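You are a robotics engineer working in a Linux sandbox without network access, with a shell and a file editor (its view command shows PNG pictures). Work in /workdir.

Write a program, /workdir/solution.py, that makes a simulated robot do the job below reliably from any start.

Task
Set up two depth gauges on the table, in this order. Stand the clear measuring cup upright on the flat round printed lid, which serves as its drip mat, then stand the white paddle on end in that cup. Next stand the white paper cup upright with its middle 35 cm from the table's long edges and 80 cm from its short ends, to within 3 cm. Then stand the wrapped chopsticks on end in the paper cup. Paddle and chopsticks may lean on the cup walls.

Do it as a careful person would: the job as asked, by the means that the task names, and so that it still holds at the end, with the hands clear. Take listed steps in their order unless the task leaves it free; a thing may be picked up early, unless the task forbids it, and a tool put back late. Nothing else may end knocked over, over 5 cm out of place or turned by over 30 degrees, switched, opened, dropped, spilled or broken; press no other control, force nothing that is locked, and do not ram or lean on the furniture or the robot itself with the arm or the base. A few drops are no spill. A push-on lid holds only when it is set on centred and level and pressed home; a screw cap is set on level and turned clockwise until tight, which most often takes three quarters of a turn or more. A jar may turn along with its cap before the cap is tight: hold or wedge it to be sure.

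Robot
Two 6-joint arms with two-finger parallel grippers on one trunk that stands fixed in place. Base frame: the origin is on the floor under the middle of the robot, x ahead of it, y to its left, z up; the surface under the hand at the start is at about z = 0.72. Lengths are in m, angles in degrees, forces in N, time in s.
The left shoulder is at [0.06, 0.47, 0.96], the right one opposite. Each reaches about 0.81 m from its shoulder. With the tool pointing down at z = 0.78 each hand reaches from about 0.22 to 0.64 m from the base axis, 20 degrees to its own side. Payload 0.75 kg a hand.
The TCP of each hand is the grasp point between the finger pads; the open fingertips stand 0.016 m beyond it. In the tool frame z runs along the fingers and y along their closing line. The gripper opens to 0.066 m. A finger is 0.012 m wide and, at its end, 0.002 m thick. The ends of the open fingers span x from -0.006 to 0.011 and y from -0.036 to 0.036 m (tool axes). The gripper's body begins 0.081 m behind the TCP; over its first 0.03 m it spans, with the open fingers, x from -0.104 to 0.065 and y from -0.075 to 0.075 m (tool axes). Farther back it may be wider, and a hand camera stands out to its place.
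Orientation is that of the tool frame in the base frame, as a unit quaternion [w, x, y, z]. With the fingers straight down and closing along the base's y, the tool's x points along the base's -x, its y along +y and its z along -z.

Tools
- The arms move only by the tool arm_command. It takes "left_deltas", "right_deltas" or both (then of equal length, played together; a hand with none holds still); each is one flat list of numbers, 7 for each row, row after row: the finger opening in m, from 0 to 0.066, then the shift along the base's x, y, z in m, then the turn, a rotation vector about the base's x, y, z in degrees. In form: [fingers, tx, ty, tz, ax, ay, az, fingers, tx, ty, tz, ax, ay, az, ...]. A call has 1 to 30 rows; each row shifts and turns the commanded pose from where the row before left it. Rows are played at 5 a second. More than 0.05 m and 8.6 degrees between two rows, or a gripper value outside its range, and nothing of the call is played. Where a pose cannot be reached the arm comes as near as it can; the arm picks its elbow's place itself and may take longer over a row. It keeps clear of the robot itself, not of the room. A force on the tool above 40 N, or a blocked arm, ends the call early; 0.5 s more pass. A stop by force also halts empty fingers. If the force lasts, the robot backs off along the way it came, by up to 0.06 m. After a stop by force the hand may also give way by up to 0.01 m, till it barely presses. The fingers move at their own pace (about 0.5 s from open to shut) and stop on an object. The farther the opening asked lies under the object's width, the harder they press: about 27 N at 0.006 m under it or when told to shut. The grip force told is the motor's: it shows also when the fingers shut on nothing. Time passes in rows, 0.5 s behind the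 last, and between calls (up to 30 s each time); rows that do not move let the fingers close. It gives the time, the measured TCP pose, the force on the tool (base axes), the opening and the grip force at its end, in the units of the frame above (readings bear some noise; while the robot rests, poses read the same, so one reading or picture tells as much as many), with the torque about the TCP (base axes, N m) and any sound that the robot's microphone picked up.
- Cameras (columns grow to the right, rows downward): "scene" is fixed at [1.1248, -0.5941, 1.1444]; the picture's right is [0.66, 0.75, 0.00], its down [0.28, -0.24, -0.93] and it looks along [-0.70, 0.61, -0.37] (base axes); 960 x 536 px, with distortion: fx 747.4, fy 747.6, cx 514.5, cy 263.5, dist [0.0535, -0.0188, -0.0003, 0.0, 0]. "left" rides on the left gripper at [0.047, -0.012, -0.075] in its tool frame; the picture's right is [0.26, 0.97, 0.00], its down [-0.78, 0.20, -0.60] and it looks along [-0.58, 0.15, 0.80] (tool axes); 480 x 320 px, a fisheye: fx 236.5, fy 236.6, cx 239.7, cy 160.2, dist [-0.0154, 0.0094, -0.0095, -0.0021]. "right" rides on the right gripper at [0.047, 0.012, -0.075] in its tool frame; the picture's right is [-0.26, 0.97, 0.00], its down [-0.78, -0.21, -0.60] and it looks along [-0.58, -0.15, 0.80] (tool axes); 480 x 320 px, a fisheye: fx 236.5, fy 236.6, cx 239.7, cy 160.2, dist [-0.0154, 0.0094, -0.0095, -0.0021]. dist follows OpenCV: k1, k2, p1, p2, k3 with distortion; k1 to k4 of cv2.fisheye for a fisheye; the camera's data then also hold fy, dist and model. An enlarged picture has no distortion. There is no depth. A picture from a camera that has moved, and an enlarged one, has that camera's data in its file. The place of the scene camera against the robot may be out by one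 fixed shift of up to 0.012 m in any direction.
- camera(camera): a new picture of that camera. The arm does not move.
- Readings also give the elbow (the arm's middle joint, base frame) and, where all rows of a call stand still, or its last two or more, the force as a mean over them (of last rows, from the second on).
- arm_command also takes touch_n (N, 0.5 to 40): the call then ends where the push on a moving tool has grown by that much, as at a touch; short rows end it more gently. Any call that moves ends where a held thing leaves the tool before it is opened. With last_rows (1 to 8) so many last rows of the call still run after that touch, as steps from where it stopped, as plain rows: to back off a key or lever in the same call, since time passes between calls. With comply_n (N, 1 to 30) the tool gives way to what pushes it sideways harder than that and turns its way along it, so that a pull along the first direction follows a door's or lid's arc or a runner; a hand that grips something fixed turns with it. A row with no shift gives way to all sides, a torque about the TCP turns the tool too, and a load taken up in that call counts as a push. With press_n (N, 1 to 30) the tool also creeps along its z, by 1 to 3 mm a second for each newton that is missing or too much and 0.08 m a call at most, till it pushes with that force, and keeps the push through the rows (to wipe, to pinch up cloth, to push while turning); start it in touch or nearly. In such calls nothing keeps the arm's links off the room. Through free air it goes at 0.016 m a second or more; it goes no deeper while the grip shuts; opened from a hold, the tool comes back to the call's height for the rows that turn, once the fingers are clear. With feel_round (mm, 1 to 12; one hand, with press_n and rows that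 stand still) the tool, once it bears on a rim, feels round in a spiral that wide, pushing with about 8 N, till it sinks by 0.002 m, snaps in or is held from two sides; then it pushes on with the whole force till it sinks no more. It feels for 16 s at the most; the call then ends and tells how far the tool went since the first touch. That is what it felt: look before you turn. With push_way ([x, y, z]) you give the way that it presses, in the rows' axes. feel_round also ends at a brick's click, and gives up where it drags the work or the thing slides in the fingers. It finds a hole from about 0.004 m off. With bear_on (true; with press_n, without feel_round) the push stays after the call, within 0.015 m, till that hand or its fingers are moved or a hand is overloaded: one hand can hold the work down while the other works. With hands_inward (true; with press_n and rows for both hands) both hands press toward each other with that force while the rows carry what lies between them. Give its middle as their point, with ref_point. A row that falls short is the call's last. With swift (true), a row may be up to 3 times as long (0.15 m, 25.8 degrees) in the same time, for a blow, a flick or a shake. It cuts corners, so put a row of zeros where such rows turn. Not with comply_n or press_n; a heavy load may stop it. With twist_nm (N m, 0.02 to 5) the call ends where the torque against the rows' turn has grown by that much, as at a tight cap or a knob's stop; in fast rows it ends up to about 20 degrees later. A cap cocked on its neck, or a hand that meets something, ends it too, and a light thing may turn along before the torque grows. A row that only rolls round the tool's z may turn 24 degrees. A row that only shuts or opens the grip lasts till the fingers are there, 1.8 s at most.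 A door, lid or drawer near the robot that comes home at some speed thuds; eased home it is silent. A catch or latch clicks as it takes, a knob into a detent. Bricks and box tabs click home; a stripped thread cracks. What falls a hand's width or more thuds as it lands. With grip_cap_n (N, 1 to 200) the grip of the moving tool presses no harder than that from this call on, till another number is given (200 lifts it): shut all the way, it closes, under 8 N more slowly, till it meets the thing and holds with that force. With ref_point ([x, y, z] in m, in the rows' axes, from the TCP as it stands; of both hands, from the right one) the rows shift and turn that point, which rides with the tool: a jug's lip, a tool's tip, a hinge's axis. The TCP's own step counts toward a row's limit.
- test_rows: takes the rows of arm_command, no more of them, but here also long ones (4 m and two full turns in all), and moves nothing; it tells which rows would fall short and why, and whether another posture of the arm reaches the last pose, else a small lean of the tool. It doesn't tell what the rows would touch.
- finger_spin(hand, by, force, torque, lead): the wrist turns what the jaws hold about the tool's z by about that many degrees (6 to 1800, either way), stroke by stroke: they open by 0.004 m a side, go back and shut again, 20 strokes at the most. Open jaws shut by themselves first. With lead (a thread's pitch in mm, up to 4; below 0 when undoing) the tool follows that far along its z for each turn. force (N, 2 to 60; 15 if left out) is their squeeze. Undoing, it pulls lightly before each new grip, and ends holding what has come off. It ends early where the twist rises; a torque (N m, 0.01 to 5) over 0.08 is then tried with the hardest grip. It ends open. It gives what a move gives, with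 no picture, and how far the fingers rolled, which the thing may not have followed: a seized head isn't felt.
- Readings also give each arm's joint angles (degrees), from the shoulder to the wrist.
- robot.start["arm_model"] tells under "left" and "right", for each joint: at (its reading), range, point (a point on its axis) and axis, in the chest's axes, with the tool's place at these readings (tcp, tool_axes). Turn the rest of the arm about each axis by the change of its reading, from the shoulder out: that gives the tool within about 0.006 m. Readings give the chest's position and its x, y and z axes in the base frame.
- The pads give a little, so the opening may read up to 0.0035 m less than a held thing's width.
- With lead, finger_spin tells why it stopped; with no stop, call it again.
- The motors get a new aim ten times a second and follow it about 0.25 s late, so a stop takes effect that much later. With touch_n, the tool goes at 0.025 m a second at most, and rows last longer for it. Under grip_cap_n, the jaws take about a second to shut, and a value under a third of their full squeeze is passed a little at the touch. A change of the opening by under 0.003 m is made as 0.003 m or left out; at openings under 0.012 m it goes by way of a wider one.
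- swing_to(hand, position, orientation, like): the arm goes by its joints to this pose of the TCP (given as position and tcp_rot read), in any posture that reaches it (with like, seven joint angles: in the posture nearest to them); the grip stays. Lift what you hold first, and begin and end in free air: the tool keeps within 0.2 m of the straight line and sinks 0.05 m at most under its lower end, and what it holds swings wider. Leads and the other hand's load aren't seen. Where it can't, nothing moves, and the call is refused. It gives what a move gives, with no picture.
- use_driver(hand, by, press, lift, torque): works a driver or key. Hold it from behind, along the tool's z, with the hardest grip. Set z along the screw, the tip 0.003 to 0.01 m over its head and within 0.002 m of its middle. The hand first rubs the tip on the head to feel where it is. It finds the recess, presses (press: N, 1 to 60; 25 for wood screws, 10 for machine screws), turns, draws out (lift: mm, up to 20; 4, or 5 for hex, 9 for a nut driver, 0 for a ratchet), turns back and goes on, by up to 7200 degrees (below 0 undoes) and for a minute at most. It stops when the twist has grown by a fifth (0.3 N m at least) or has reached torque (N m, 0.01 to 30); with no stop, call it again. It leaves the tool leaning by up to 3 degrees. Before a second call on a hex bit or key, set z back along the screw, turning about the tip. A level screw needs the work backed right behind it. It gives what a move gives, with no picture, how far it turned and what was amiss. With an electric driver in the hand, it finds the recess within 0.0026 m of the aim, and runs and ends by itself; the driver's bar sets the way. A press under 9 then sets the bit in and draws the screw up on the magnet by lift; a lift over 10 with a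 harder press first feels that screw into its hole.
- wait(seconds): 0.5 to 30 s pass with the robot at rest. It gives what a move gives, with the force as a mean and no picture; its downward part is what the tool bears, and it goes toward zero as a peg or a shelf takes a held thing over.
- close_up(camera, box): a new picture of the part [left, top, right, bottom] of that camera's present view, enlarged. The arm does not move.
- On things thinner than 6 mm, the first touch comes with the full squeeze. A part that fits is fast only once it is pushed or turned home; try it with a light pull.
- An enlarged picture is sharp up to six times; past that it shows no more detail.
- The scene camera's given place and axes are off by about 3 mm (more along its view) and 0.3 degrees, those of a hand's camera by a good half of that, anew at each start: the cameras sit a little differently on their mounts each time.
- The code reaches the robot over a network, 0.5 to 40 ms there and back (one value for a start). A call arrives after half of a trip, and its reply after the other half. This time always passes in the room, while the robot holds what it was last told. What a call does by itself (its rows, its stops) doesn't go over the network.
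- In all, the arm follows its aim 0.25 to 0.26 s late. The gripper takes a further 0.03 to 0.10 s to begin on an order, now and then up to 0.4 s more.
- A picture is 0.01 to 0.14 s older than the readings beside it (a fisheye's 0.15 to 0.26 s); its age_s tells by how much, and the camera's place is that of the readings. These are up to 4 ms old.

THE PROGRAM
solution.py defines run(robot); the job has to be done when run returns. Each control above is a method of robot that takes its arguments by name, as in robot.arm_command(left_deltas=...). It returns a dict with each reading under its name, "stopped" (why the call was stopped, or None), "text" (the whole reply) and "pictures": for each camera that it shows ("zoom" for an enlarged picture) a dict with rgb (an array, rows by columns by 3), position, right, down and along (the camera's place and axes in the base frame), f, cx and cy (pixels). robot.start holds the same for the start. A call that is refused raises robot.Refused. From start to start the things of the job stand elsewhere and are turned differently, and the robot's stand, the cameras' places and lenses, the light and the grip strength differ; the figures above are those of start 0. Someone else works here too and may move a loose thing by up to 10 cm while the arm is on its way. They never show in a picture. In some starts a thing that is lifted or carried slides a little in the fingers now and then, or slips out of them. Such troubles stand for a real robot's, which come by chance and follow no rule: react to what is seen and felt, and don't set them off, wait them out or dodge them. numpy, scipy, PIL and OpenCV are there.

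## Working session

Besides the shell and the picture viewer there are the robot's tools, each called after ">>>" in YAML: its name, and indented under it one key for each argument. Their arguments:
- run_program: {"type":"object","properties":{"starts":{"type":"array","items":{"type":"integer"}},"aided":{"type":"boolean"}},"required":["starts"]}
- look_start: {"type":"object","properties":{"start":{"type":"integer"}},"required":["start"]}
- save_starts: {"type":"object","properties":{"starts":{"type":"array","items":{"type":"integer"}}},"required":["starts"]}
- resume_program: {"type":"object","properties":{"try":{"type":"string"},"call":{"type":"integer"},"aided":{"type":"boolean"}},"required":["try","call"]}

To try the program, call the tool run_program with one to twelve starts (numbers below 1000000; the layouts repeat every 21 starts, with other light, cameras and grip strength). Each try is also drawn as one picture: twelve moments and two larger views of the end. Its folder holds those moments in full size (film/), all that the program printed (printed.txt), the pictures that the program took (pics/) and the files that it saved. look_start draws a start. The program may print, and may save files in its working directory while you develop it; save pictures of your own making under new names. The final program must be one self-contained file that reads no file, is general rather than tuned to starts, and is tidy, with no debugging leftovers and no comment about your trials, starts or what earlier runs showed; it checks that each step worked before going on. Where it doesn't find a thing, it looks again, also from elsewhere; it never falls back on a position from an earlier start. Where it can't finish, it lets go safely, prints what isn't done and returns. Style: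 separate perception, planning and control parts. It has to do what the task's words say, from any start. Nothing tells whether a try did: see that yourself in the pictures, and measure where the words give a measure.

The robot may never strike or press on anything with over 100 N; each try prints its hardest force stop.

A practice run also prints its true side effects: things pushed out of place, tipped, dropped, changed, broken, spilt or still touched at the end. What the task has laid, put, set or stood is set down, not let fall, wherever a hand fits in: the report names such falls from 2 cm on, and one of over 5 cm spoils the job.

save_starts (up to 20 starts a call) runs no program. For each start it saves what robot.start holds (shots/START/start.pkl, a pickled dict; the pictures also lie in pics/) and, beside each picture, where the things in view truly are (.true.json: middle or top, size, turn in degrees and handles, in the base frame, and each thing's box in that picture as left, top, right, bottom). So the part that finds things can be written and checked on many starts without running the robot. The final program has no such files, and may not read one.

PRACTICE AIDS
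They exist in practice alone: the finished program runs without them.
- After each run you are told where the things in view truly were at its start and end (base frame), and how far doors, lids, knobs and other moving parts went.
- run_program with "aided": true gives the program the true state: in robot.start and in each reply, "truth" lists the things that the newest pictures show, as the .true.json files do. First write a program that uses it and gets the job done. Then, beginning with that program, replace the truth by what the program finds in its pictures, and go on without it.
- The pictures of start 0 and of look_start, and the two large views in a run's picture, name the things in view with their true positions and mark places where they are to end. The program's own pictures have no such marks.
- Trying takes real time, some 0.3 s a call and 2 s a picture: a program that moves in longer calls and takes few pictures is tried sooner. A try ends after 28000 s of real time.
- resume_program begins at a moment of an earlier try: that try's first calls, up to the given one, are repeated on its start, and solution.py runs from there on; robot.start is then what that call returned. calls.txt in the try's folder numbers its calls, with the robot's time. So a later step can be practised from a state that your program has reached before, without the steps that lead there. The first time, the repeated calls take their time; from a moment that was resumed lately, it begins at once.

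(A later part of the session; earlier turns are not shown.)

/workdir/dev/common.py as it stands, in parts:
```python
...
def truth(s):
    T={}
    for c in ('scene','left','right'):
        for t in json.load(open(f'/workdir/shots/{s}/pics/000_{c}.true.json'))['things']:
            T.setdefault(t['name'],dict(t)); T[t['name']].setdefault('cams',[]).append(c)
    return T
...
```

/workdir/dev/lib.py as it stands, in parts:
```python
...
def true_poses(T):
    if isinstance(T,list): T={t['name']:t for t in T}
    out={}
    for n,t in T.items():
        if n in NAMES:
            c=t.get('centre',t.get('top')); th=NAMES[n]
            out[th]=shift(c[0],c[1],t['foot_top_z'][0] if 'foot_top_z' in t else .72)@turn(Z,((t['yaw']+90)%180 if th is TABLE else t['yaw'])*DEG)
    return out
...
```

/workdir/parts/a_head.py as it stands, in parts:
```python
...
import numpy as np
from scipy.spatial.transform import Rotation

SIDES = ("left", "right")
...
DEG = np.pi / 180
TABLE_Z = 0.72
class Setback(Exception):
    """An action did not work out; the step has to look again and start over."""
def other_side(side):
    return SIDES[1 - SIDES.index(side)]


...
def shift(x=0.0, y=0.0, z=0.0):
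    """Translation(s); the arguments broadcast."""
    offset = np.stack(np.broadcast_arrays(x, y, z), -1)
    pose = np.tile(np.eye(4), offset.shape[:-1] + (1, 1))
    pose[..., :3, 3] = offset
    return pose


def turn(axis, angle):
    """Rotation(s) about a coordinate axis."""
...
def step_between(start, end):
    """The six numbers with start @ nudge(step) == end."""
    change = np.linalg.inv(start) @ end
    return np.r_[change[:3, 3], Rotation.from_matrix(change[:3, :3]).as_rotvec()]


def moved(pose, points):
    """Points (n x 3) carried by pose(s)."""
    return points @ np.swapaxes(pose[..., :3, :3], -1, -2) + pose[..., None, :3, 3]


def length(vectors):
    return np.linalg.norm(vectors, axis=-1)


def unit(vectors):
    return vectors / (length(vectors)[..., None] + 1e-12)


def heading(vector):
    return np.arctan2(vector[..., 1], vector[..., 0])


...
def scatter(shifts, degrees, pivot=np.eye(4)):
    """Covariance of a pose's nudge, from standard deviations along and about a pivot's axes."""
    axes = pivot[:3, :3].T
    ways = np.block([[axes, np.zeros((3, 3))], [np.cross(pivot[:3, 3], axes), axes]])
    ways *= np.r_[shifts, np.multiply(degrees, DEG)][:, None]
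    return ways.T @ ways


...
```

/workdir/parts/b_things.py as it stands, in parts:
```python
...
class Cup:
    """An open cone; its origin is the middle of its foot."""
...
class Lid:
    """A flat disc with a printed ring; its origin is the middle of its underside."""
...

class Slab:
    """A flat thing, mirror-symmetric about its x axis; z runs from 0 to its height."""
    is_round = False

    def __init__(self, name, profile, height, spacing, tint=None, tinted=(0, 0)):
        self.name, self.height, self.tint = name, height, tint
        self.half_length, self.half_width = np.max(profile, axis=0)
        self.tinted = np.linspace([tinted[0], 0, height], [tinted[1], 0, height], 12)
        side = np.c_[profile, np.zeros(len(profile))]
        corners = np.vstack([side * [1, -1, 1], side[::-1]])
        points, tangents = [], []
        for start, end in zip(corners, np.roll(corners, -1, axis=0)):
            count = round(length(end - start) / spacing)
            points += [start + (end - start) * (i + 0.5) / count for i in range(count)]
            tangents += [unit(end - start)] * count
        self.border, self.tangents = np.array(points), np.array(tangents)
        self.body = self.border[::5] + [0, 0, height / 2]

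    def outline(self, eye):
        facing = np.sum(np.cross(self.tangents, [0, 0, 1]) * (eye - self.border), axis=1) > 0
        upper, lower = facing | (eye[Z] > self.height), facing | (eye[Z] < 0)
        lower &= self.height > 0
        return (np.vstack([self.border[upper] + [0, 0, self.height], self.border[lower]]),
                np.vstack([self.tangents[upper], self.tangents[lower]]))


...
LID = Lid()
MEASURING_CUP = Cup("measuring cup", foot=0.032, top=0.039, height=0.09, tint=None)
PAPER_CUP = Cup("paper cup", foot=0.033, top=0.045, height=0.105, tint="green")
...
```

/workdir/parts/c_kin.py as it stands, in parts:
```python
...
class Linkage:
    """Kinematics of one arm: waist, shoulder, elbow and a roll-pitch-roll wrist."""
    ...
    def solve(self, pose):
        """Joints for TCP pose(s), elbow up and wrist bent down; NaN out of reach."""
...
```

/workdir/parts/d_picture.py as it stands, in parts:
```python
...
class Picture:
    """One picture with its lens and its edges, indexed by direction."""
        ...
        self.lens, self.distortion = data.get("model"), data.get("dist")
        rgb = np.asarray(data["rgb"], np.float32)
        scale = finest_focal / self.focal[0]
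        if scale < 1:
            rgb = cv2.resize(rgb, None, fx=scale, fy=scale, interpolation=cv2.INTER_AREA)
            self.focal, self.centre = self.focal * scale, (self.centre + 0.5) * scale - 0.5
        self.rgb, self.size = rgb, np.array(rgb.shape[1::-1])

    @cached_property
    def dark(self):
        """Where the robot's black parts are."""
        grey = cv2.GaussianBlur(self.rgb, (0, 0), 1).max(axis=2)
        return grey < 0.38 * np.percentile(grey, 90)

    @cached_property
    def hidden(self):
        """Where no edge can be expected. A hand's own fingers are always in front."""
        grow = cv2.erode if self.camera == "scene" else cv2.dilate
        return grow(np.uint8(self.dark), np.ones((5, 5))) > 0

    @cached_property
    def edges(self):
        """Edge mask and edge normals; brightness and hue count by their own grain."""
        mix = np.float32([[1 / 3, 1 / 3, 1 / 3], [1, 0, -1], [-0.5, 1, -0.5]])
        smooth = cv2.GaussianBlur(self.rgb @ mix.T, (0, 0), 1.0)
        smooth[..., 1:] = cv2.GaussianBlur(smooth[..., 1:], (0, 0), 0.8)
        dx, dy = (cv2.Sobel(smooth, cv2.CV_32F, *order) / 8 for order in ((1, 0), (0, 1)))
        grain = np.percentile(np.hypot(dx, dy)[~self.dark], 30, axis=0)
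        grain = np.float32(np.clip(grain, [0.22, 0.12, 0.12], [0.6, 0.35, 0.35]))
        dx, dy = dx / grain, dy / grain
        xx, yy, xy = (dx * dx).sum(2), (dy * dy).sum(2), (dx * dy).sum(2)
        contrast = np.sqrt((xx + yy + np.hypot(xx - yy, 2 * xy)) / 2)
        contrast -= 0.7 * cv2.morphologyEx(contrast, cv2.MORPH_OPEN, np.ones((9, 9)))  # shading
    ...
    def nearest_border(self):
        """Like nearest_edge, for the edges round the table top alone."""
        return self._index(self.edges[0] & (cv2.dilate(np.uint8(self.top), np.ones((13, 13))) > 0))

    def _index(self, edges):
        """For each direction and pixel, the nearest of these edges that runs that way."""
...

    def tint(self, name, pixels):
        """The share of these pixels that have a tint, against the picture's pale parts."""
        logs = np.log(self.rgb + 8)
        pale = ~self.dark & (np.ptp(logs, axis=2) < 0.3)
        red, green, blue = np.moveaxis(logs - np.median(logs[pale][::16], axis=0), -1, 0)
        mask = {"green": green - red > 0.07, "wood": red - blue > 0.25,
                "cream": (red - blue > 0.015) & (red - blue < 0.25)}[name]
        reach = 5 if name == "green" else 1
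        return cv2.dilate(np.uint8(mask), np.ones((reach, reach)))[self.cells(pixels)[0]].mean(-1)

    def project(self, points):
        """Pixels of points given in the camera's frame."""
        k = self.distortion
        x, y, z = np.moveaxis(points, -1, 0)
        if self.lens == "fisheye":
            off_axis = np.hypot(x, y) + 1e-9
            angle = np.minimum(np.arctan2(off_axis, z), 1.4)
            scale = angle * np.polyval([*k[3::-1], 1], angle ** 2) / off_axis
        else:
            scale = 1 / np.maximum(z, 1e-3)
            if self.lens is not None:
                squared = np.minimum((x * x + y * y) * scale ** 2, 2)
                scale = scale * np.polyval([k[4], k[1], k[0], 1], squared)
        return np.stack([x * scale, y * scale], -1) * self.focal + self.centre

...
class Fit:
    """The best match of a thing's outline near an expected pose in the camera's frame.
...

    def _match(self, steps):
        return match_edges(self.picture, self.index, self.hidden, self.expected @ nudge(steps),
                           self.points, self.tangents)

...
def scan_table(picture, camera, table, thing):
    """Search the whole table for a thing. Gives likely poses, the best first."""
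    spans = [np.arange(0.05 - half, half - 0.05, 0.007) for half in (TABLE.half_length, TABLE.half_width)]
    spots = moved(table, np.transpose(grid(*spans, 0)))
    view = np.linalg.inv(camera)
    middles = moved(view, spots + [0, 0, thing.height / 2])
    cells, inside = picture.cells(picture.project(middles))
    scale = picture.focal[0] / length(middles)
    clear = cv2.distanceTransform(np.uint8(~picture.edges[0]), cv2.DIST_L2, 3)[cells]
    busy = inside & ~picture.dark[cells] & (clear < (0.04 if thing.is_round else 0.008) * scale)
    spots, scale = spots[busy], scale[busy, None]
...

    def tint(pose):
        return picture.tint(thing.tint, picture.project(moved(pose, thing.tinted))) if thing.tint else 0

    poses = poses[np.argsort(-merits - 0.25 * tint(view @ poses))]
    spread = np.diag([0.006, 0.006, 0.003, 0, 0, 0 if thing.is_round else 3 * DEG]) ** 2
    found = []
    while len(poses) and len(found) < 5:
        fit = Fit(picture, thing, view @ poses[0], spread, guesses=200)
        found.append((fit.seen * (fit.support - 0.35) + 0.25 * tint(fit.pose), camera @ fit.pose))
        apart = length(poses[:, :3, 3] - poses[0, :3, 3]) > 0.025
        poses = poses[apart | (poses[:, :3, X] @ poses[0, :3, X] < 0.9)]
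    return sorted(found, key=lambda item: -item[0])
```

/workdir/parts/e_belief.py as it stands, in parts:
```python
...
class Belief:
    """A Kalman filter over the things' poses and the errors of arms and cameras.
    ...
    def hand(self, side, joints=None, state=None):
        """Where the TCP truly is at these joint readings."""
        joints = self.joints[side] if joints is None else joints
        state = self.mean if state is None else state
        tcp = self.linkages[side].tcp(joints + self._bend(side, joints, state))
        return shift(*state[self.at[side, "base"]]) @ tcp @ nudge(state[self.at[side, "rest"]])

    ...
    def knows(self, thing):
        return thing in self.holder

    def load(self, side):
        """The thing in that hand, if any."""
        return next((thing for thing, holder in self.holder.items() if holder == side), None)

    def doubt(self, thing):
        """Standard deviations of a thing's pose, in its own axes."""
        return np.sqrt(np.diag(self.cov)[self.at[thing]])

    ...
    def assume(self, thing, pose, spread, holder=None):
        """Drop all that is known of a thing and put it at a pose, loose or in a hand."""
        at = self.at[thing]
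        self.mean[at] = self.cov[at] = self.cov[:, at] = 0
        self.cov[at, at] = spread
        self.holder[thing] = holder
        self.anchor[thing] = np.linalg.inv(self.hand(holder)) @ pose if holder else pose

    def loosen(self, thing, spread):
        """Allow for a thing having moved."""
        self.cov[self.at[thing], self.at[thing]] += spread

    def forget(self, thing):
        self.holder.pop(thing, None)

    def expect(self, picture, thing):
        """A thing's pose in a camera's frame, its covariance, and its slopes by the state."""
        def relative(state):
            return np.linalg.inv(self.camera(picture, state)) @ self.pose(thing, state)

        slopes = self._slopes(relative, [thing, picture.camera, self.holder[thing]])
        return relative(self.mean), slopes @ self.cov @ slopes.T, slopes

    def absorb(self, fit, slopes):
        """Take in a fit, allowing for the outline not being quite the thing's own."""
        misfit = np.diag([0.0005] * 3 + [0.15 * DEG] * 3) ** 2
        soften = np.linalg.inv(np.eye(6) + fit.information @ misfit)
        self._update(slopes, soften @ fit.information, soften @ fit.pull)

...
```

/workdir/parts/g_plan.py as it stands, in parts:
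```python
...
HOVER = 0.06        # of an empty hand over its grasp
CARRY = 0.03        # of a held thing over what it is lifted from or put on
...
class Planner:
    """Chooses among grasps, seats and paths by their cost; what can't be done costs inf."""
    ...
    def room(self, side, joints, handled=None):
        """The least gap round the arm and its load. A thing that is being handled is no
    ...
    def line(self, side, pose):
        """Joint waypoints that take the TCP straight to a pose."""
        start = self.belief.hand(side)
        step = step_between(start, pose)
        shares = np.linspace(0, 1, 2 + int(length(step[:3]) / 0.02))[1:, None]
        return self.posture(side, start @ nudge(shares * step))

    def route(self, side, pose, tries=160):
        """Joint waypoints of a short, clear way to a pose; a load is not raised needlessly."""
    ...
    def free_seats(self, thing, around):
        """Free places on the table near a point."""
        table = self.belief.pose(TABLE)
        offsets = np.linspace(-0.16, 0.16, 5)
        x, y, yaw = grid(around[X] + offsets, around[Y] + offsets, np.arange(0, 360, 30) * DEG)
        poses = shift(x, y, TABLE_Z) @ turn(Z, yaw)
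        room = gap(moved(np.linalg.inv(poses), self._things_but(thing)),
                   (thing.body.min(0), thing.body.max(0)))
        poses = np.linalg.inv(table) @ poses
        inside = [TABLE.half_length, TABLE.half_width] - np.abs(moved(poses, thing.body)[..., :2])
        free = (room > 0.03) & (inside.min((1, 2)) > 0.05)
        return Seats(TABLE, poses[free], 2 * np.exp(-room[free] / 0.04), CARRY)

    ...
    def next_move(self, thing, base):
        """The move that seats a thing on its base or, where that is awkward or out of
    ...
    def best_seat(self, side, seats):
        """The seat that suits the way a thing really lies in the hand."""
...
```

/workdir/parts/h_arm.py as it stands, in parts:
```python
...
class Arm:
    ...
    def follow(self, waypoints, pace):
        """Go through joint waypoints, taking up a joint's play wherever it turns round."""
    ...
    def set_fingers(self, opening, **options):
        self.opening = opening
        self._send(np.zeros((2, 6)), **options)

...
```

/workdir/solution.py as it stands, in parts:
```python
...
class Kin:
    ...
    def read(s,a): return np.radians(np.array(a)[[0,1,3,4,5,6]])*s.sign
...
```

View /workdir/dev/a.png

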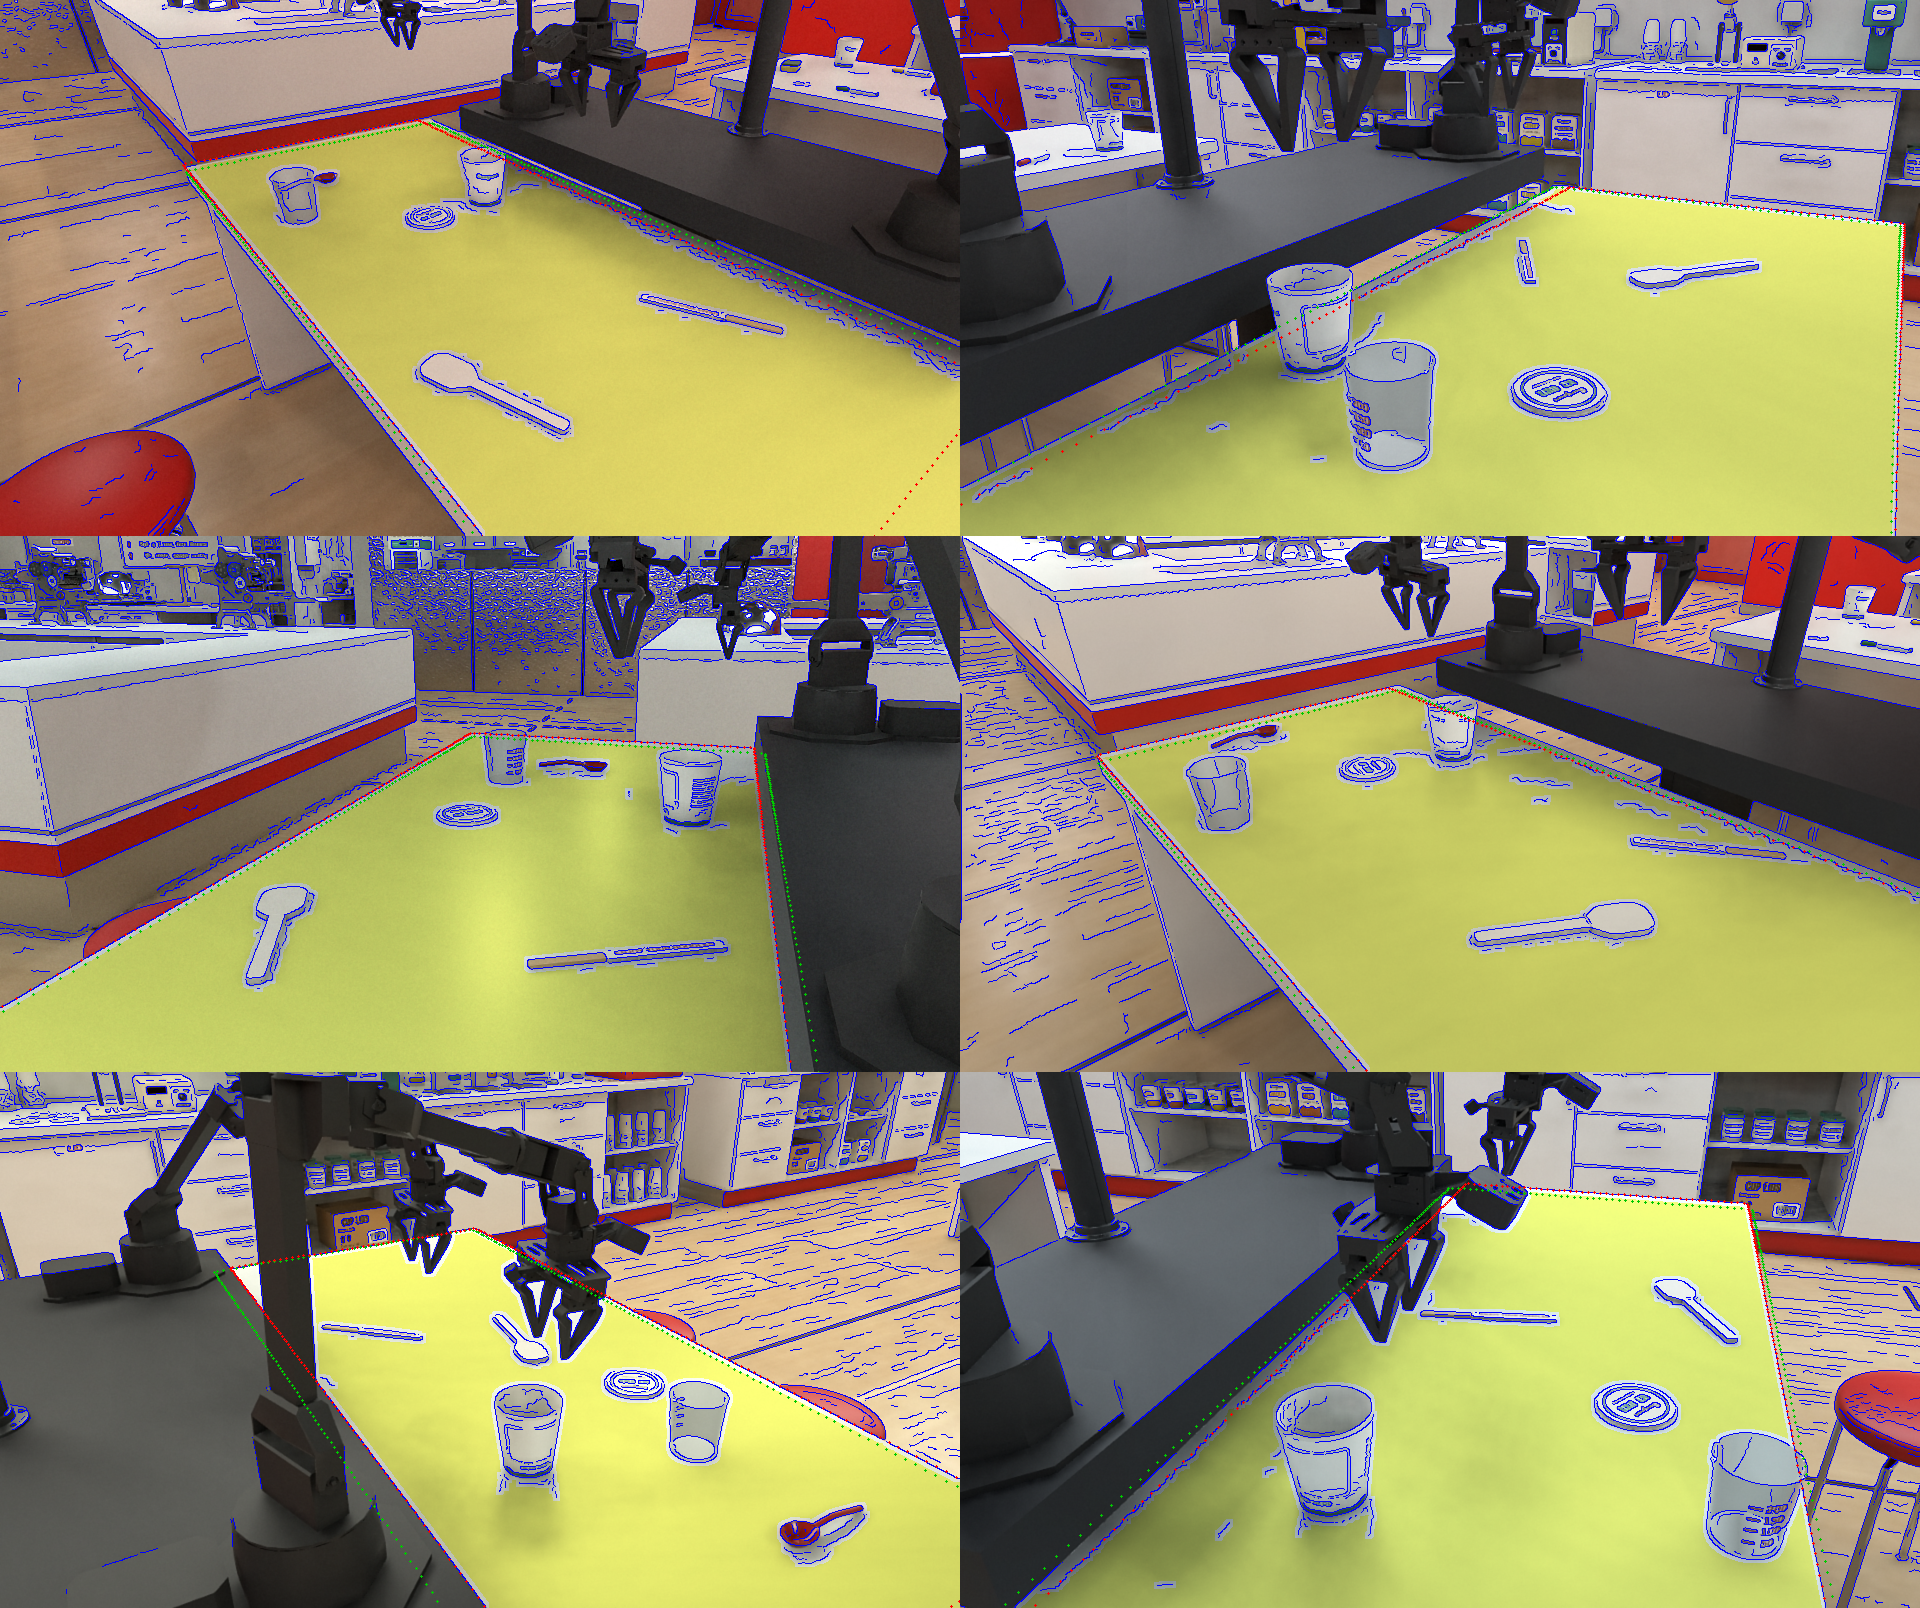

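```bash
cd /workdir && python3 - <<'E'
def sub(path,a,b):
    s=open(path).read(); assert s.count(a)==1,(path,a,s.count(a)); open(path,'w').write(s.replace(a,b))
p='parts/b_things.py'
s=open(p).read()
a=s.index('class Slab:')
s=s[:a]+'''class Stick:
    """A flat thing, mirror-symmetric about its x axis; z runs from 0 to its height."""
    is_round = False

    def __init__(self, name, profile, height, tint, tinted):
        self.name, self.height, self.tint = name, height, tint
        self.half_length, self.half_width = np.max(profile, axis=0)
        self.handle_width = 2 * profile[0][1]
        self.tinted = np.linspace([tinted[0], 0, height], [tinted[1], 0, height], 12)
        side = np.c_[profile, np.zeros(len(profile))]
        bends = np.vstack([side * [1, -1, 1], side[::-1]])
        points, tangents = [], []
        for start, way in zip(bends, np.roll(bends, -1, axis=0) - bends):
            count = round(length(way / [0.005, 0.002, 1]))      # the ends weigh more
            points += [start + way * (i + 0.5) / count for i in range(count)]
            tangents += [unit(way)] * count
        self.border, self.tangents = np.array(points), np.array(tangents)
        self.body = self.border[::5] + [0, 0, height / 2]

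    def outline(self, eye):
        facing = np.sum(np.cross(self.tangents, [0, 0, 1]) * (eye - self.border), axis=1) > 0
        upper, lower = facing | (eye[Z] > self.height), facing | (eye[Z] < 0)
        return (np.vstack([self.border[upper] + [0, 0, self.height], self.border[lower]]),
                np.vstack([self.tangents[upper], self.tangents[lower]]))


class Table:
    """The table top; its origin is its middle. The edge under the robot's deck is left out."""
    name, height = "table", 0.0
    half_size = np.array([0.35, 0.8])

    def outline(self, eye):
        x, y = self.half_size
        bends = np.array([[0.05 - x, -y, 0], [x, -y, 0], [x, y, 0], [0.05 - x, y, 0]])
        edges = [np.linspace(start, end, 50) for start, end in zip(bends, bends[1:])]
        return np.vstack(edges), np.repeat(unit(np.diff(bends, axis=0)), 50, axis=0)


TABLE, LID = Table(), Lid()
MEASURING_CUP = Cup("measuring cup", foot=0.032, top=0.039, height=0.09, tint=None)
PAPER_CUP = Cup("paper cup", foot=0.033, top=0.045, height=0.105, tint="green")
PADDLE = Stick("paddle", [(-0.11, 0.009), (0.03, 0.009), (0.03, 0.0115), (0.05, 0.027),
                          (0.092, 0.027), (0.101, 0.024), (0.107, 0.018), (0.11, 0.009)],
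               height=0.008, tint="cream", tinted=(-0.1, 0.1))
CHOPSTICKS = Stick("chopsticks", [(-0.105, 0.006), (-0.025, 0.006), (-0.025, 0.0072),
                                  (0.105, 0.0072)],
                   height=0.005, tint="wood", tinted=(-0.1, -0.03))
CUPS = (PAPER_CUP, MEASURING_CUP)
THINGS = (*CUPS, LID, PADDLE, CHOPSTICKS)


'''
open(p,'w').write(s)
sub('parts/d_picture.py','for half in (TABLE.half_length, TABLE.half_width)]','for half in TABLE.half_size]')
sub('parts/g_plan.py','[TABLE.half_length, TABLE.half_width] - ','TABLE.half_size - ')
sub('parts/d_picture.py','''        return self._index(self.edges[0] & (cv2.dilate(np.uint8(self.top), np.ones((13, 13))) > 0))
''','''        whole = np.uint8(binary_fill_holes(self.top))
        rim = cv2.morphologyEx(whole, cv2.MORPH_GRADIENT, np.ones((13, 13)))
        return self._index(self.edges[0] & (rim > 0))
''')
sub('parts/a_head.py','from scipy.spatial','from scipy.ndimage import binary_fill_holes\nfrom scipy.spatial')
E
cat > parts/f_eyes.py <<'E'
# ======================================================================================
# Perception: looking
# ======================================================================================

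class Eyes:
    """Takes pictures and keeps the belief in line with them."""
    FINEST = 1400       # pixels a metre; the outlines are no truer than that
    SUPPORT = 0.6

    def __init__(self, robot, belief):
        self.robot, self.belief = robot, belief
        self.lenses = {name: Picture(name, data) for name, data in robot.start["pictures"].items()}
        self.mounts = {side: np.linalg.inv(belief.hand(side)) @ self.lenses[side].pose
                       for side in SIDES}
        belief.assume(TABLE, shift(0.52, 0, TABLE_Z), scatter([0.07, 0.1, 0], [0, 0, 3]))

    def overview(self, camera):
        """A whole picture; one from a hand also tells where the table's edges are."""
        picture = Picture(camera, self.robot.camera(camera=camera)["pictures"][camera])
        if camera in SIDES:
            expected, spread, slopes = self.belief.expect(picture, TABLE)
            fit = Fit(picture, TABLE, expected, spread, guesses=2500)
            if fit.seen > 0.08 and fit.support > 0.7 and fit.surprise < 25:
                self.belief.absorb(fit, slopes)
        return picture

    def close_up(self, camera, thing):
        """An enlarged picture of where a thing is believed to be, if that is in view."""
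        lens = self.lenses[camera]
        eye = lens.pose if camera == "scene" else self.belief.hand(camera) @ self.mounts[camera]
        points = moved(np.linalg.inv(eye) @ self.belief.pose(thing), thing.body)
        pixels, distance = lens.project(points), length(points).mean()
        inside = lens.cells(pixels)[1]
        if inside.mean() < 0.4:
            return None
        margin = 0.035 * lens.focal / distance
        box = np.clip([pixels[inside].min(0) - margin, pixels[inside].max(0) + margin], 0, lens.size)
        reply = self.robot.close_up(camera=camera, box=box.astype(int).ravel().tolist())
        return Picture(camera, reply["pictures"]["zoom"], self.FINEST * distance)

    def look(self, things, cameras):
        """Measure things afresh with each camera. Gives those that no camera has seen."""
        unseen = set(things)
        for camera in cameras:
            picture = self.overview(camera)
            known = sorted(filter(self.belief.knows, THINGS), key=lambda thing: thing in things)
            for thing in known:
                if self.measure(picture, thing) or (
                        thing in things and self.measure(self.close_up(camera, thing), thing)):
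                    unseen.discard(thing)
        return [thing for thing in things if thing in unseen]

    def measure(self, picture, thing):
        """Fit a thing near where it is believed to be. Tells whether it is there."""
        if picture is None:
            return False
        expected, spread, slopes = self.belief.expect(picture, thing)
        if picture.cells(picture.project(moved(expected, thing.body)))[1].mean() < 0.25:
            return False
        play = self.play(thing)
        fit = Fit(picture, thing, expected, spread + play, self._covered(picture, thing))
        if fit.seen < 0.3 or fit.support < self.SUPPORT or fit.surprise > 25:
            return False
        if fit.surprise_under(spread) > 20:
            self.belief.loosen(thing, play)
        self.belief.absorb(fit, slopes)
        return True

    def play(self, thing):
        """How a thing may have shifted unnoticed, as a covariance."""
        if self.belief.holder[thing]:
            grasp = self.belief.grasp(thing)
            if thing.is_round:
                return (scatter([0.004, 0.0007, 0.004], [1.5, 6, 1.5], grasp)
                        + scatter([0, 0, 0], [0, 0, 10], shift(*grasp[:3, 3])))
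            return scatter([0.01, 0.0007, 0.003], [4, 10, 1.5], shift(grasp[X, 3]))
        if thing.is_round:
            return scatter([0.007, 0.007, 0.0005], [0, 0, 0])
        upward = self.belief.pose(thing)[Z, X]
        if abs(upward) > 0.5:
            return scatter([0.003, 0.006, 0.006], [20, 8, 8], shift(-np.sign(upward) * thing.half_length))
        return scatter([0.015, 0.007, 0.0005], [0, 0, 4])

    def search(self, things, camera):
        """Look for things all over the table. Gives those that are still missing."""
        picture = self.overview(camera)
        return [thing for thing in things if not self._find(picture, thing)]

    def _find(self, picture, thing):
        belief = self.belief
        belief.forget(thing)
        taken = [belief.pose(other)[:2, 3] for other in filter(belief.knows, THINGS)
                 if {other, thing} != {LID, MEASURING_CUP}]
        found = scan_table(picture, belief.camera(picture), belief.pose(TABLE), thing)
        for _, pose in [(score, pose) for score, pose in found if score > 0.15 and all(
                length(pose[:2, 3] - place) > 0.04 for place in taken)][:3]:
            belief.assume(thing, shift(*pose[:2, 3], TABLE_Z) @ turn(Z, heading(pose[:3, X])),
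                          scatter([0.06, 0.06, 0.001], [0, 0, 0 if thing.is_round else 15]))
            closer = self.close_up(picture.camera, thing) or picture
            expected, _, slopes = belief.expect(closer, thing)
            spread = self.play(thing) + scatter([0, 0, 0.004], [1, 1, 0])
            fit = Fit(closer, thing, expected, spread, self._covered(closer, thing))
            if fit.seen > 0.6 and fit.support > self.SUPPORT and closer.tint(thing, fit.pose) > 0.3:
                belief.absorb(fit, slopes)
                return True
        belief.forget(thing)
        return False

    def _covered(self, picture, thing):
        """Where cups are in front of a thing, or round it."""
        view = np.linalg.inv(self.belief.camera(picture))
        distance = length((view @ self.belief.pose(thing))[:3, 3])
        covered = np.zeros(picture.rgb.shape[:2], np.uint8)
        for cup in filter(self.belief.knows, set(CUPS) - {thing}):
            points = moved(view @ self.belief.pose(cup), cup.body)
            if length(points).min() < distance + 0.03 and points[:, Z].min() > 0:
                cv2.fillConvexPoly(covered, cv2.convexHull(np.int32(picture.project(points))), 1)
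        return covered > 0


E
cat > parts/i_job.py <<'E'
# ======================================================================================
# The job
# ======================================================================================

class Job:
    """Puts each thing on its base, checking by sight and starting over after a setback."""
    STEPS = ((MEASURING_CUP, LID), (PADDLE, MEASURING_CUP), (PAPER_CUP, TABLE), (CHOPSTICKS, PAPER_CUP))
    ATTEMPTS = 8
    # Places of the left hand (x, y, z, turn) that overlook the table; it rests at the first.
    LOOKOUTS = ((0.33, 0.55, 1.03, 0), (0.36, 0.40, 1.0, -50), (0.42, 0.62, 0.98, 40),
                (0.30, 0.22, 1.03, -20), (0.45, 0.30, 1.0, -110))

    def __init__(self, robot):
        self.belief = Belief(robot.start)
        self.eyes = Eyes(robot, self.belief)
        self.planner = Planner(self.belief)
        self.arms = {side: Arm(robot, self.belief, side) for side in SIDES}

    # -- steps -------------------------------------------------------------------------

    def run(self):
        self.survey()
        for thing, base in self.STEPS:
            if not self.do_step(thing, base):
                break
        for side in SIDES:
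            self.overlook(side)
        self.locate(THINGS)
        for thing, base in self.STEPS:
            if not self.is_seated(thing, base):
                print(f"Not done: the {thing.name} and the {base.name}.")

    def do_step(self, thing, base):
        for _ in range(self.ATTEMPTS):
            try:
                self.locate(THINGS)
                if self.is_seated(thing, base):
                    return True
                if not (self.belief.knows(thing) and self.belief.knows(base)):
                    return False
                move = self.planner.next_move(thing, base)
                self.pick(move)
                self.place(move.side, move.seats)
            except Setback as setback:
                print(f"Setback: {setback}")
                self.free_hands()
        return False

    def is_seated(self, thing, base):
        if not (self.belief.knows(thing) and self.belief.knows(base)):
            return False
        pose = np.linalg.inv(self.belief.pose(base)) @ self.belief.pose(thing)
        if thing.is_round:
            return length(pose[:2, 3]) < 0.015 and pose[Z, Z] > np.cos(10 * DEG)
        low, high = sorted(moved(pose, np.outer([-1, 1], [thing.half_length, 0, 0])),
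                           key=lambda end: end[Z])
        return length(low) < base.top and high[Z] > base.height

    # -- looking -----------------------------------------------------------------------

    def survey(self):
        """See the table's edges from several sides, which also shows the arms' errors."""
        for lookout in (2, 1, 0):
            for side in SIDES:
                self.overlook(side, lookout)
                self.eyes.overview(side)

    def locate(self, things):
        """Make sure of where things are; search for those that are not where they were."""
        missing = list(things)
        for camera in ("scene", *SIDES):
            if any(map(self.belief.knows, missing)):
                missing = self.eyes.look(missing, [camera])
        for camera in ("scene", *SIDES):
            if missing:
                missing = self.eyes.search(missing, camera)
        for lookout in reversed(range(len(self.LOOKOUTS))):
            for side in SIDES:
                if missing and not self.belief.load(side):
                    self.overlook(side, lookout)
                    missing = self.eyes.search(missing, side)

    def confirm(self, side, *things):
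        unseen = self.eyes.look([thing for thing in things if thing is not TABLE], [side, "scene"])
        if unseen:
            raise Setback(f"the {unseen[0].name} can't be seen at the expected place")

    # -- moving ------------------------------------------------------------------------

    def overlook(self, side, lookout=0):
        x, y, z, yaw = self.LOOKOUTS[lookout]
        mirror = 1 if side == "left" else -1
        self.travel(side, shift(x, y * mirror, z) @ turn(Z, yaw * mirror * DEG) @ turn(Y, np.pi))

    def travel(self, side, pose):
        self.arms[side].follow(self.planner.route(side, pose), Arm.BRISK)

    def glide(self, side, pose, corrections=0):
        """Go straight to a pose, and make up for how far off it the arm comes to rest."""
        for _ in range(1 + corrections):
            self.arms[side].follow(self.planner.line(side, pose), Arm.GENTLE)
            error = step_between(self.belief.hand(side), pose)
            if length(error[:3]) < 0.0015 and length(error[3:]) < 0.6 * DEG:
                break

    def rise(self, side, height):
        self.glide(side, shift(z=height) @ self.belief.hand(side))

    def touch_down(self, side, pose):
        """Sink in small steps until the fingertips rest on the table."""
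        for _ in range(5):
            height = self.belief.hand(side)[Z, 3]
            self.glide(side, shift(z=height - 0.003 - pose[Z, 3]) @ pose)
            if height - self.belief.hand(side)[Z, 3] < 0.0015 and height < pose[Z, 3] + 0.003:
                break

    # -- handling ----------------------------------------------------------------------

    def pick(self, move):
        side, thing, arm, belief = move.side, move.thing, self.arms[move.side], self.belief

        def aim(height):
            return shift(z=height) @ belief.pose(thing) @ move.reach

        self.overlook(other_side(side))
        arm.opening = Arm.OPEN
        self.travel(side, aim(HOVER))
        self.confirm(side, thing)
        self.glide(side, aim(0.035 if thing.is_round else 0.02), corrections=1)
        self.confirm(side, thing)
        arm.set_fingers(self.opening_for(thing))
        self.glide(side, aim(0 if thing.is_round else 0.003), corrections=2)
        if not thing.is_round:
            self.touch_down(side, aim(0))
        arm.set_fingers(0)
        if not thing.is_round and abs(arm.width - thing.handle_width) > 0.005:
            raise Setback(f"the fingers have missed the {thing.name}")
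        belief.assume(thing, belief.hand(side) @ np.linalg.inv(move.hold), 0, holder=side)
        belief.loosen(thing, self.eyes.play(thing))
        self.rise(side, CARRY)
        self.confirm(side, thing)

    def place(self, side, seats):
        belief, arm, thing = self.belief, self.arms[side], self.belief.load(side)
        seat = self.planner.best_seat(side, seats)

        def aim(height):
            return shift(z=height) @ belief.pose(seats.base) @ seat @ belief.grasp(thing)

        self.travel(side, aim(seats.descent))
        for height in (seats.descent - 0.015, 0):
            belief.loosen(thing, 0.1 * self.eyes.play(thing))
            self.confirm(side, thing, seats.base)
            self.glide(side, aim(height), corrections=1)
        belief.assume(thing, belief.pose(thing), scatter([0.001] * 3, [1, 1, 0]))
        belief.loosen(thing, self.eyes.play(thing))
        arm.set_fingers(self.opening_for(thing))
        self.rise(side, max(HOVER, seats.descent))
        arm.set_fingers(Arm.OPEN)
        self.confirm(side, thing)

    @staticmethod
    def opening_for(thing):
        return 0.028 if thing.is_round else 0.044

    def free_hands(self):
        for side in SIDES:
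            if self.belief.load(side):
                around = self.belief.pose(self.belief.load(side))[:2, 3]
                self.place(side, self.planner.free_seats(self.belief.load(side), around))
            elif self.arms[side].opening < Arm.OPEN:
                self.arms[side].set_fingers(0.03)
                self.rise(side, HOVER)
                self.arms[side].set_fingers(Arm.OPEN)


def run(robot):
    Job(robot).run()
E
python3 - <<'E'
def sub(path,a,b):
    s=open(path).read(); assert s.count(a)==1,(path,a,s.count(a)); open(path,'w').write(s.replace(a,b))
p='/workdir/parts/d_picture.py'
s=open(p).read()
a=s.index('    def tint(self, name'); b=s.index('    def project(')
s=s[:a]+'''    @cached_property
    def tints(self):
        """Where each tint is, judged against the picture's pale parts."""
        logs = np.log(cv2.GaussianBlur(self.rgb, (0, 0), 0.7) + 8)
        colourful = np.where(self.dark, np.inf, np.ptp(logs, axis=2))
        pale = colourful <= max(0.3, colourful.min())
        red, green, blue = np.moveaxis(logs - np.median(logs[pale][::16], axis=0), -1, 0)
        return {"green": cv2.dilate(np.uint8(green - red > 0.07), np.ones((5, 5))),
                "wood": red - blue > 0.25, "cream": (red - blue > 0.015) & (red - blue < 0.25),
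                "clear": np.abs(green - red) < 0.07}

    def tint(self, thing, poses):
        """How much of its tint a thing would show at pose(s) in the camera's frame."""
        cells = self.cells(self.project(moved(poses, thing.tinted)))[0]
        return self.tints[thing.tint][cells].mean(-1)

'''+s[b:]
open(p,'w').write(s)
sub(p,'''
    def tint(pose):
        return picture.tint(thing.tint, picture.project(moved(pose, thing.tinted))) if thing.tint else 0

    poses = poses[np.argsort(-merits - 0.25 * tint(view @ poses))]''','''    poses = poses[np.argsort(-merits - 0.25 * picture.tint(thing, view @ poses))]''')
sub(p,'''        found.append((fit.seen * (fit.support - 0.35) + 0.25 * tint(fit.pose), camera @ fit.pose))
''','''        score = fit.seen * (fit.support - 0.35) + 0.25 * picture.tint(thing, fit.pose)
        found.append((score, camera @ fit.pose))
''')
sub(p,'''    def _match(self, steps):''','''    def surprise_under(self, spread):
        """How much the edges disagree with the expected pose, given that it is this sure."""
        return self.step @ np.linalg.solve(np.eye(6) + self.information @ spread, self.pull)

    def _match(self, steps):''')
sub('/workdir/parts/b_things.py','tint=None)','tint="clear")')
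E
cat > dev/logwrap.py <<'E'


# ---- development only ----
import pickle as _pk, time as _time, traceback as _tb
_LOG=[]; _TXT=[]; _NOW={'t':0,'truth':{}, 'n':0}
_NAMES={'measuring cup':MEASURING_CUP,'paper cup':PAPER_CUP,'moulded cup lid':LID,'mixing paddle':PADDLE,'wrapped chopsticks':CHOPSTICKS,'first drawing table':TABLE}
_MM=np.array([1000]*3+[1/DEG]*3)
def _f(v,d=1): return '['+' '.join('%.*f'%(d,x) for x in np.ravel(v))+']'
def _say(*a): _TXT.append('%6.1f #%d '%(_NOW['t'],_NOW['n'])+' '.join(map(str,a)))
def _pack(r):
    r=dict(r); r['pictures']={c:{**d,'rgb':cv2.imencode('.png',np.asarray(d['rgb']))[1]} for c,d in r.get('pictures',{}).items()}; return r
class _Rec:
    def __init__(s,robot): s._r=robot; s.start=robot.start; s.Refused=robot.Refused; s._note('start',{},robot.start)
    def _note(s,n,kw,r):
        _LOG.append((n,kw,_pack(r))); _NOW['t']=r.get('t',_NOW['t']); _NOW['n']=len(_LOG)-1
        for t in r.get('truth',[]):
            if t['name'] in _NAMES: _NOW['truth'][_NAMES[t['name']]]=t
        if r.get('stopped') or r.get('heard'): _say('!!!',r.get('stopped'),r.get('heard'))
    def __getattr__(s,n):
        def call(**kw):
            r=getattr(s._r,n)(**kw); s._note(n,kw,r); return r
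        return call
def _err(B,th):
    t=_NOW['truth'].get(th)
    if not B.knows(th): return ''
    P=B.pose(th); c=(P@shift(z=th.height/2))[:3,3]
    o='at '+_f(c,3)
    if th is not TABLE and not th.is_round: o+=' yaw %.0f elev %.1f'%(heading(P[:3,0])/DEG,np.arcsin(P[2,0])/DEG)
    if t: o+=' err '+_f((c-t.get('centre',t.get('top')))*1000)+' tilt %.1f/%s'%(np.arccos(min(1,P[2,2]))/DEG,t.get('tilt'))
    return o
_FITS=[]
def _wrap(cls,name,after=None,before=None):
    f=getattr(cls,name)
    def g(*a,**k):
        if before: before(*a,**k)
        t=_time.process_time(); r=f(*a,**k); _NOW['dt']=_time.process_time()-t
        if after: after(r,*a,**k)
        return r
    setattr(cls,name,g)
def _pic(r,s,camera,data,finest_focal=np.inf): s.n=_NOW['n']; s.finest=finest_focal
_wrap(Picture,'__init__',_pic)
def _fit(r,s,picture,thing,expected,spread,covered=False,guesses=1000):
    if guesses<=200: return
    s.thing=thing; _NOW['fit']=s
    _FITS.append(dict(n=picture.n,cam=picture.camera,finest=picture.finest,thing=thing.name,expected=expected,spread=spread,covered=np.packbits(s.hidden),pose=s.pose,seen=s.seen,support=s.support,surprise=s.surprise,ok=False,held=_NOW['job'].belief.holder.get(thing)))
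    _say('   fit%d %s%s %-6s seen %.2f sup %.2f sur %.0f tint %.2f'%(len(_FITS)-1,picture.camera[0],'w' if picture.lens else 'z',thing.name[:6],s.seen,s.support,s.surprise,0 if thing is TABLE else picture.tint(thing,s.pose)),_f(s.step*_MM,0))
_wrap(Fit,'__init__',_fit)
def _abs(r,B,fit,slopes): _FITS[-1]['ok']=True; _TXT[-1]+=' OK '+_err(B,fit.thing)+(' sd '+_f(B.doubt(TABLE)[:2]*1000,0) if fit.thing is TABLE else '')
_wrap(Belief,'absorb',_abs)
def _loo(r,B,th,sp):
    if _tb.extract_stack()[-3].name=='measure': _TXT[-1]+=' LOOSE'
_wrap(Belief,'loosen',_loo)
def _fol(r,A,w,pace):
    B=A.belief; q=B.joints[A.side]; H=B.hand(A.side); G=B.hand(A.side,w[-1]); last=_LOG[-1][2]
    _say(' move',A.side[0],'to',_f(G[:3,3],3),'q',_f(q/DEG,0),'off',_f((H[:3,3]-G[:3,3])*1000),'%.1fdeg'%(length(step_between(G,H)[3:])/DEG),'F',_f(last.get(A.side+'_contact_force',[0]),0),'w %.4f'%A.width)
_wrap(Arm,'follow',_fol)
_wrap(Arm,'set_fingers',lambda r,A,o,**k:_say(' fingers',A.side[0],o,'->',A.width,_LOG[-1][2].get(A.side+'_grip_force')))
def _nm(m,P,thing,base):
    T=P.belief.pose(thing)@m.reach
    _say('PLAN',m.side,thing.name,'->',m.seats.base.name,'(relay)' if len(m.seats.poses)==100 else '','hold',_f(m.hold[:3,3],3),'z',_f(T[:3,2],2),'skew',_f(step_between(m.hold,m.reach)[3:]/DEG,0),'%.1fs'%_NOW['dt'])
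_wrap(Planner,'next_move',_nm)
for _n in ('do_step','pick','place','locate','free_hands'): _wrap(Job,_n,before=lambda *a,_n=_n,**k:_say(_n.upper()))
_wrap(Eyes,'search',lambda r,E,th,c:_say('SEARCH',c,[t.name for t in th],'missing',[t.name for t in r],'%.1fs'%_NOW['dt']))
_wrap(Job,'__init__',lambda r,J,robot:_NOW.update(job=J))
_print=print
def print(*a): _say('PRINT',*a); _print('%.0f'%_NOW['t'],*a)
_run=run
def run(robot):
    try: _run(_Rec(robot))
    except Exception: print(_tb.format_exc()[-900:])
    finally:
        B=_NOW['job'].belief
        for th in (TABLE,*THINGS): _say('END',th.name,_err(B,th))
        for s in SIDES: _say(s,'offset',_f(B.mean[B.at[s,'offset']]/DEG),'base',_f(B.mean[B.at[s,'base']]*1000),'mount',_f(B.mean[B.at[s,'mount']]*_MM))
        _say('scene',_f(B.mean[B.at['scene']]*_MM),'cpu %.0f'%_time.process_time())
        open('trace.txt','w').write('\n'.join(_TXT)+'\n'); _pk.dump(_FITS,open('fits.pkl','wb')); _pk.dump(_LOG,open('log.pkl','wb'))
E
cat > dev/build.sh <<'E'
#!/bin/bash
cd /workdir
if [ "$1" = final ]; then cat parts/*.py > solution.py; else cat parts/*.py dev/logwrap.py $1 > solution.py; fi
python3 -c "import ast;ast.parse(open('/workdir/solution.py').read())" && wc -l solution.py
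E
chmod +x dev/build.sh
cat > dev/t_plan.py <<'E'
# planner + controller against a perfect kinematic robot, perception replaced by truth
from lib import *
import lib,sys,time
class Fake:
    class Refused(Exception): pass
    def __init__(s,st):
        s.start=st; s.L={k:Linkage(st,k) for k in SIDES}; s.T={k:s.L[k].tcp(s.L[k].read(st)) for k in SIDES}; s.w={k:.066 for k in SIDES}; s.t=0
    def arm_command(s,**kw):
        r={'stopped':None}
        for k in SIDES:
            for row in np.reshape(kw.get(k+'_deltas',[]),(-1,7)):
                assert length(row[1:4])<.05 and length(row[4:])<8.6,row
                s.T[k][:3,3]+=row[1:4]; s.T[k][:3,:3]=Rotation.from_rotvec(row[4:]*DEG).as_matrix()@s.T[k][:3,:3]; s.w[k]=max(row[0],.015); s.t+=.2
            q=np.zeros(7); q[Linkage.USED]=s.L[k].solve(s.T[k])*s.L[k].signs/DEG
            r.update({k+'_joint angles':q,k+'_position':s.T[k][:3,3].copy(),k+'_gripper_width':s.w[k]})
        s.t+=.5
        return r
Arm.PLAY=np.zeros(6)
Eyes.look=lambda s,t,c:[]
Eyes.overview=lambda s,c:None
Job.survey=lambda s:[s.overlook(k) for k in SIDES]
Job.touch_down=lambda s,side,pose:s.glide(side,pose)
nm=Planner.next_move; bm=Planner._best_move; rt=Planner.route; bs=Planner.best_seat
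def _bm(P,*a):
    c,m=bm(P,*a); costs.append(c); return c,m
def _nm(P,th,base):
    global out; costs.clear(); t=time.time(); m=nm(P,th,base); T=P.belief.pose(th)@m.reach
    out+=' | %s %s%s %s t%.0f'%(m.side[0],th.name[:3],'R' if m.seats.base is not base or len(m.seats.poses)==100 else '','/'.join('%.1f'%c for c in costs),np.arccos(-T[2,2])/DEG)
    sk=length(step_between(m.hold,m.reach)[3:])/DEG
    if sk>1: out+=' sk%.0f'%sk
    return m
def _rt(P,side,pose):
    global worst,high
    w=rt(P,side,pose); W=np.vstack([P.belief.joints[side],w]); S=np.vstack([np.linspace(a,b,30) for a,b in zip(W,W[1:])])
    worst=min(worst,P.room(side,S).min()); ld=P.belief.load(side)
    if ld: high.append(int(1000*(moved(P.belief.hand(side,S)@np.linalg.inv(P.belief.grasp(ld)),ld.body)[...,2].min(1).max()-.72)))
    return w
Planner.next_move=_nm; Planner._best_move=_bm; Planner.route=_rt; costs=[]
jit=float(sys.argv[3]) if len(sys.argv)>3 else 0
for s in range(int(sys.argv[1]),int(sys.argv[2])):
    st=load(s%21); R=Fake(st); J=Job(R); out='%2d'%s; worst=1; high=[]; t=time.time(); rng=np.random.default_rng(s)
    P=true_poses(truth(s%21 if s%21!=1 else 22))
    if jit:
        th=THINGS[rng.integers(5)]
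        while 1:
            a=rng.uniform(0,7); p=shift(jit*np.cos(a),jit*np.sin(a))@P[th]@turn(Z,rng.uniform(-.5,.5)); pts=moved(p,th.body)
            if min(length(p[:2,3]-[.06,y]) for y in (.47,-.47))<.7 and pts[:,0].min()>P[TABLE][0,3]-.34 and pts[:,0].min()>.19 and all(length(pts[:,None,:2]-moved(P[o],o.body)[:,:2]).min()>.03 and length(p[:2,3]-P[o][:2,3])>.08 for o in THINGS if o is not th) and (th is not LID or length(p[:2,3]-P[TABLE][:2,3])>.11): break
        P[th]=p; out+=' '+th.name[:3]
    for th,p in P.items(): J.belief.assume(th,p,0)
    J.run()
    print(out,'| room %.0f'%(worst*1000),high,'T %.0f cpu %.0f'%(R.t,time.time()-t),flush=True)
E
cd dev; sed -i "s/((t\['yaw'\]+90)%180 if th is TABLE/(0 if th is TABLE/" lib.py; export OMP_NUM_THREADS=1; timeout 500 python3 t_plan.py 0 3
```

```text
 0 | r mea 0.1 t4 | l padR 10.2/6.0 t15 | r pad 6.0/7.0 t41 sk7 | r pap 0.3 t7 | l choR 5.6/3.9 t0 | l cho 2.5 t20 | room 12 [52, 77, 127, 58, 50, 171] T 184 cpu 9
 1 | r mea 2.2 t30 | l padR inf/5.3 t0 | l padR 6.4/5.7 t15 | r pad 6.7/8.3 t40 | r pap 0.1 t7 | l cho 1.7 t20 | room 22 [52, 86, 46, 127, 44, 161] T 190 cpu 8
 2 | r mea 0.4 t4 | l padR inf/6.9 t15 | l padR inf/8.8 t0 | l padR inf/6.6 t0 | l padR inf/5.1 t0 | l padR inf/6.3 t15 | r pad 3.3 t40 | r pap 0.1 t7 | l cho 3.5 t20 | room 21 [61, 83, 48, 52, 52, 54, 127, 57, 192] T 253 cpu 11
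```

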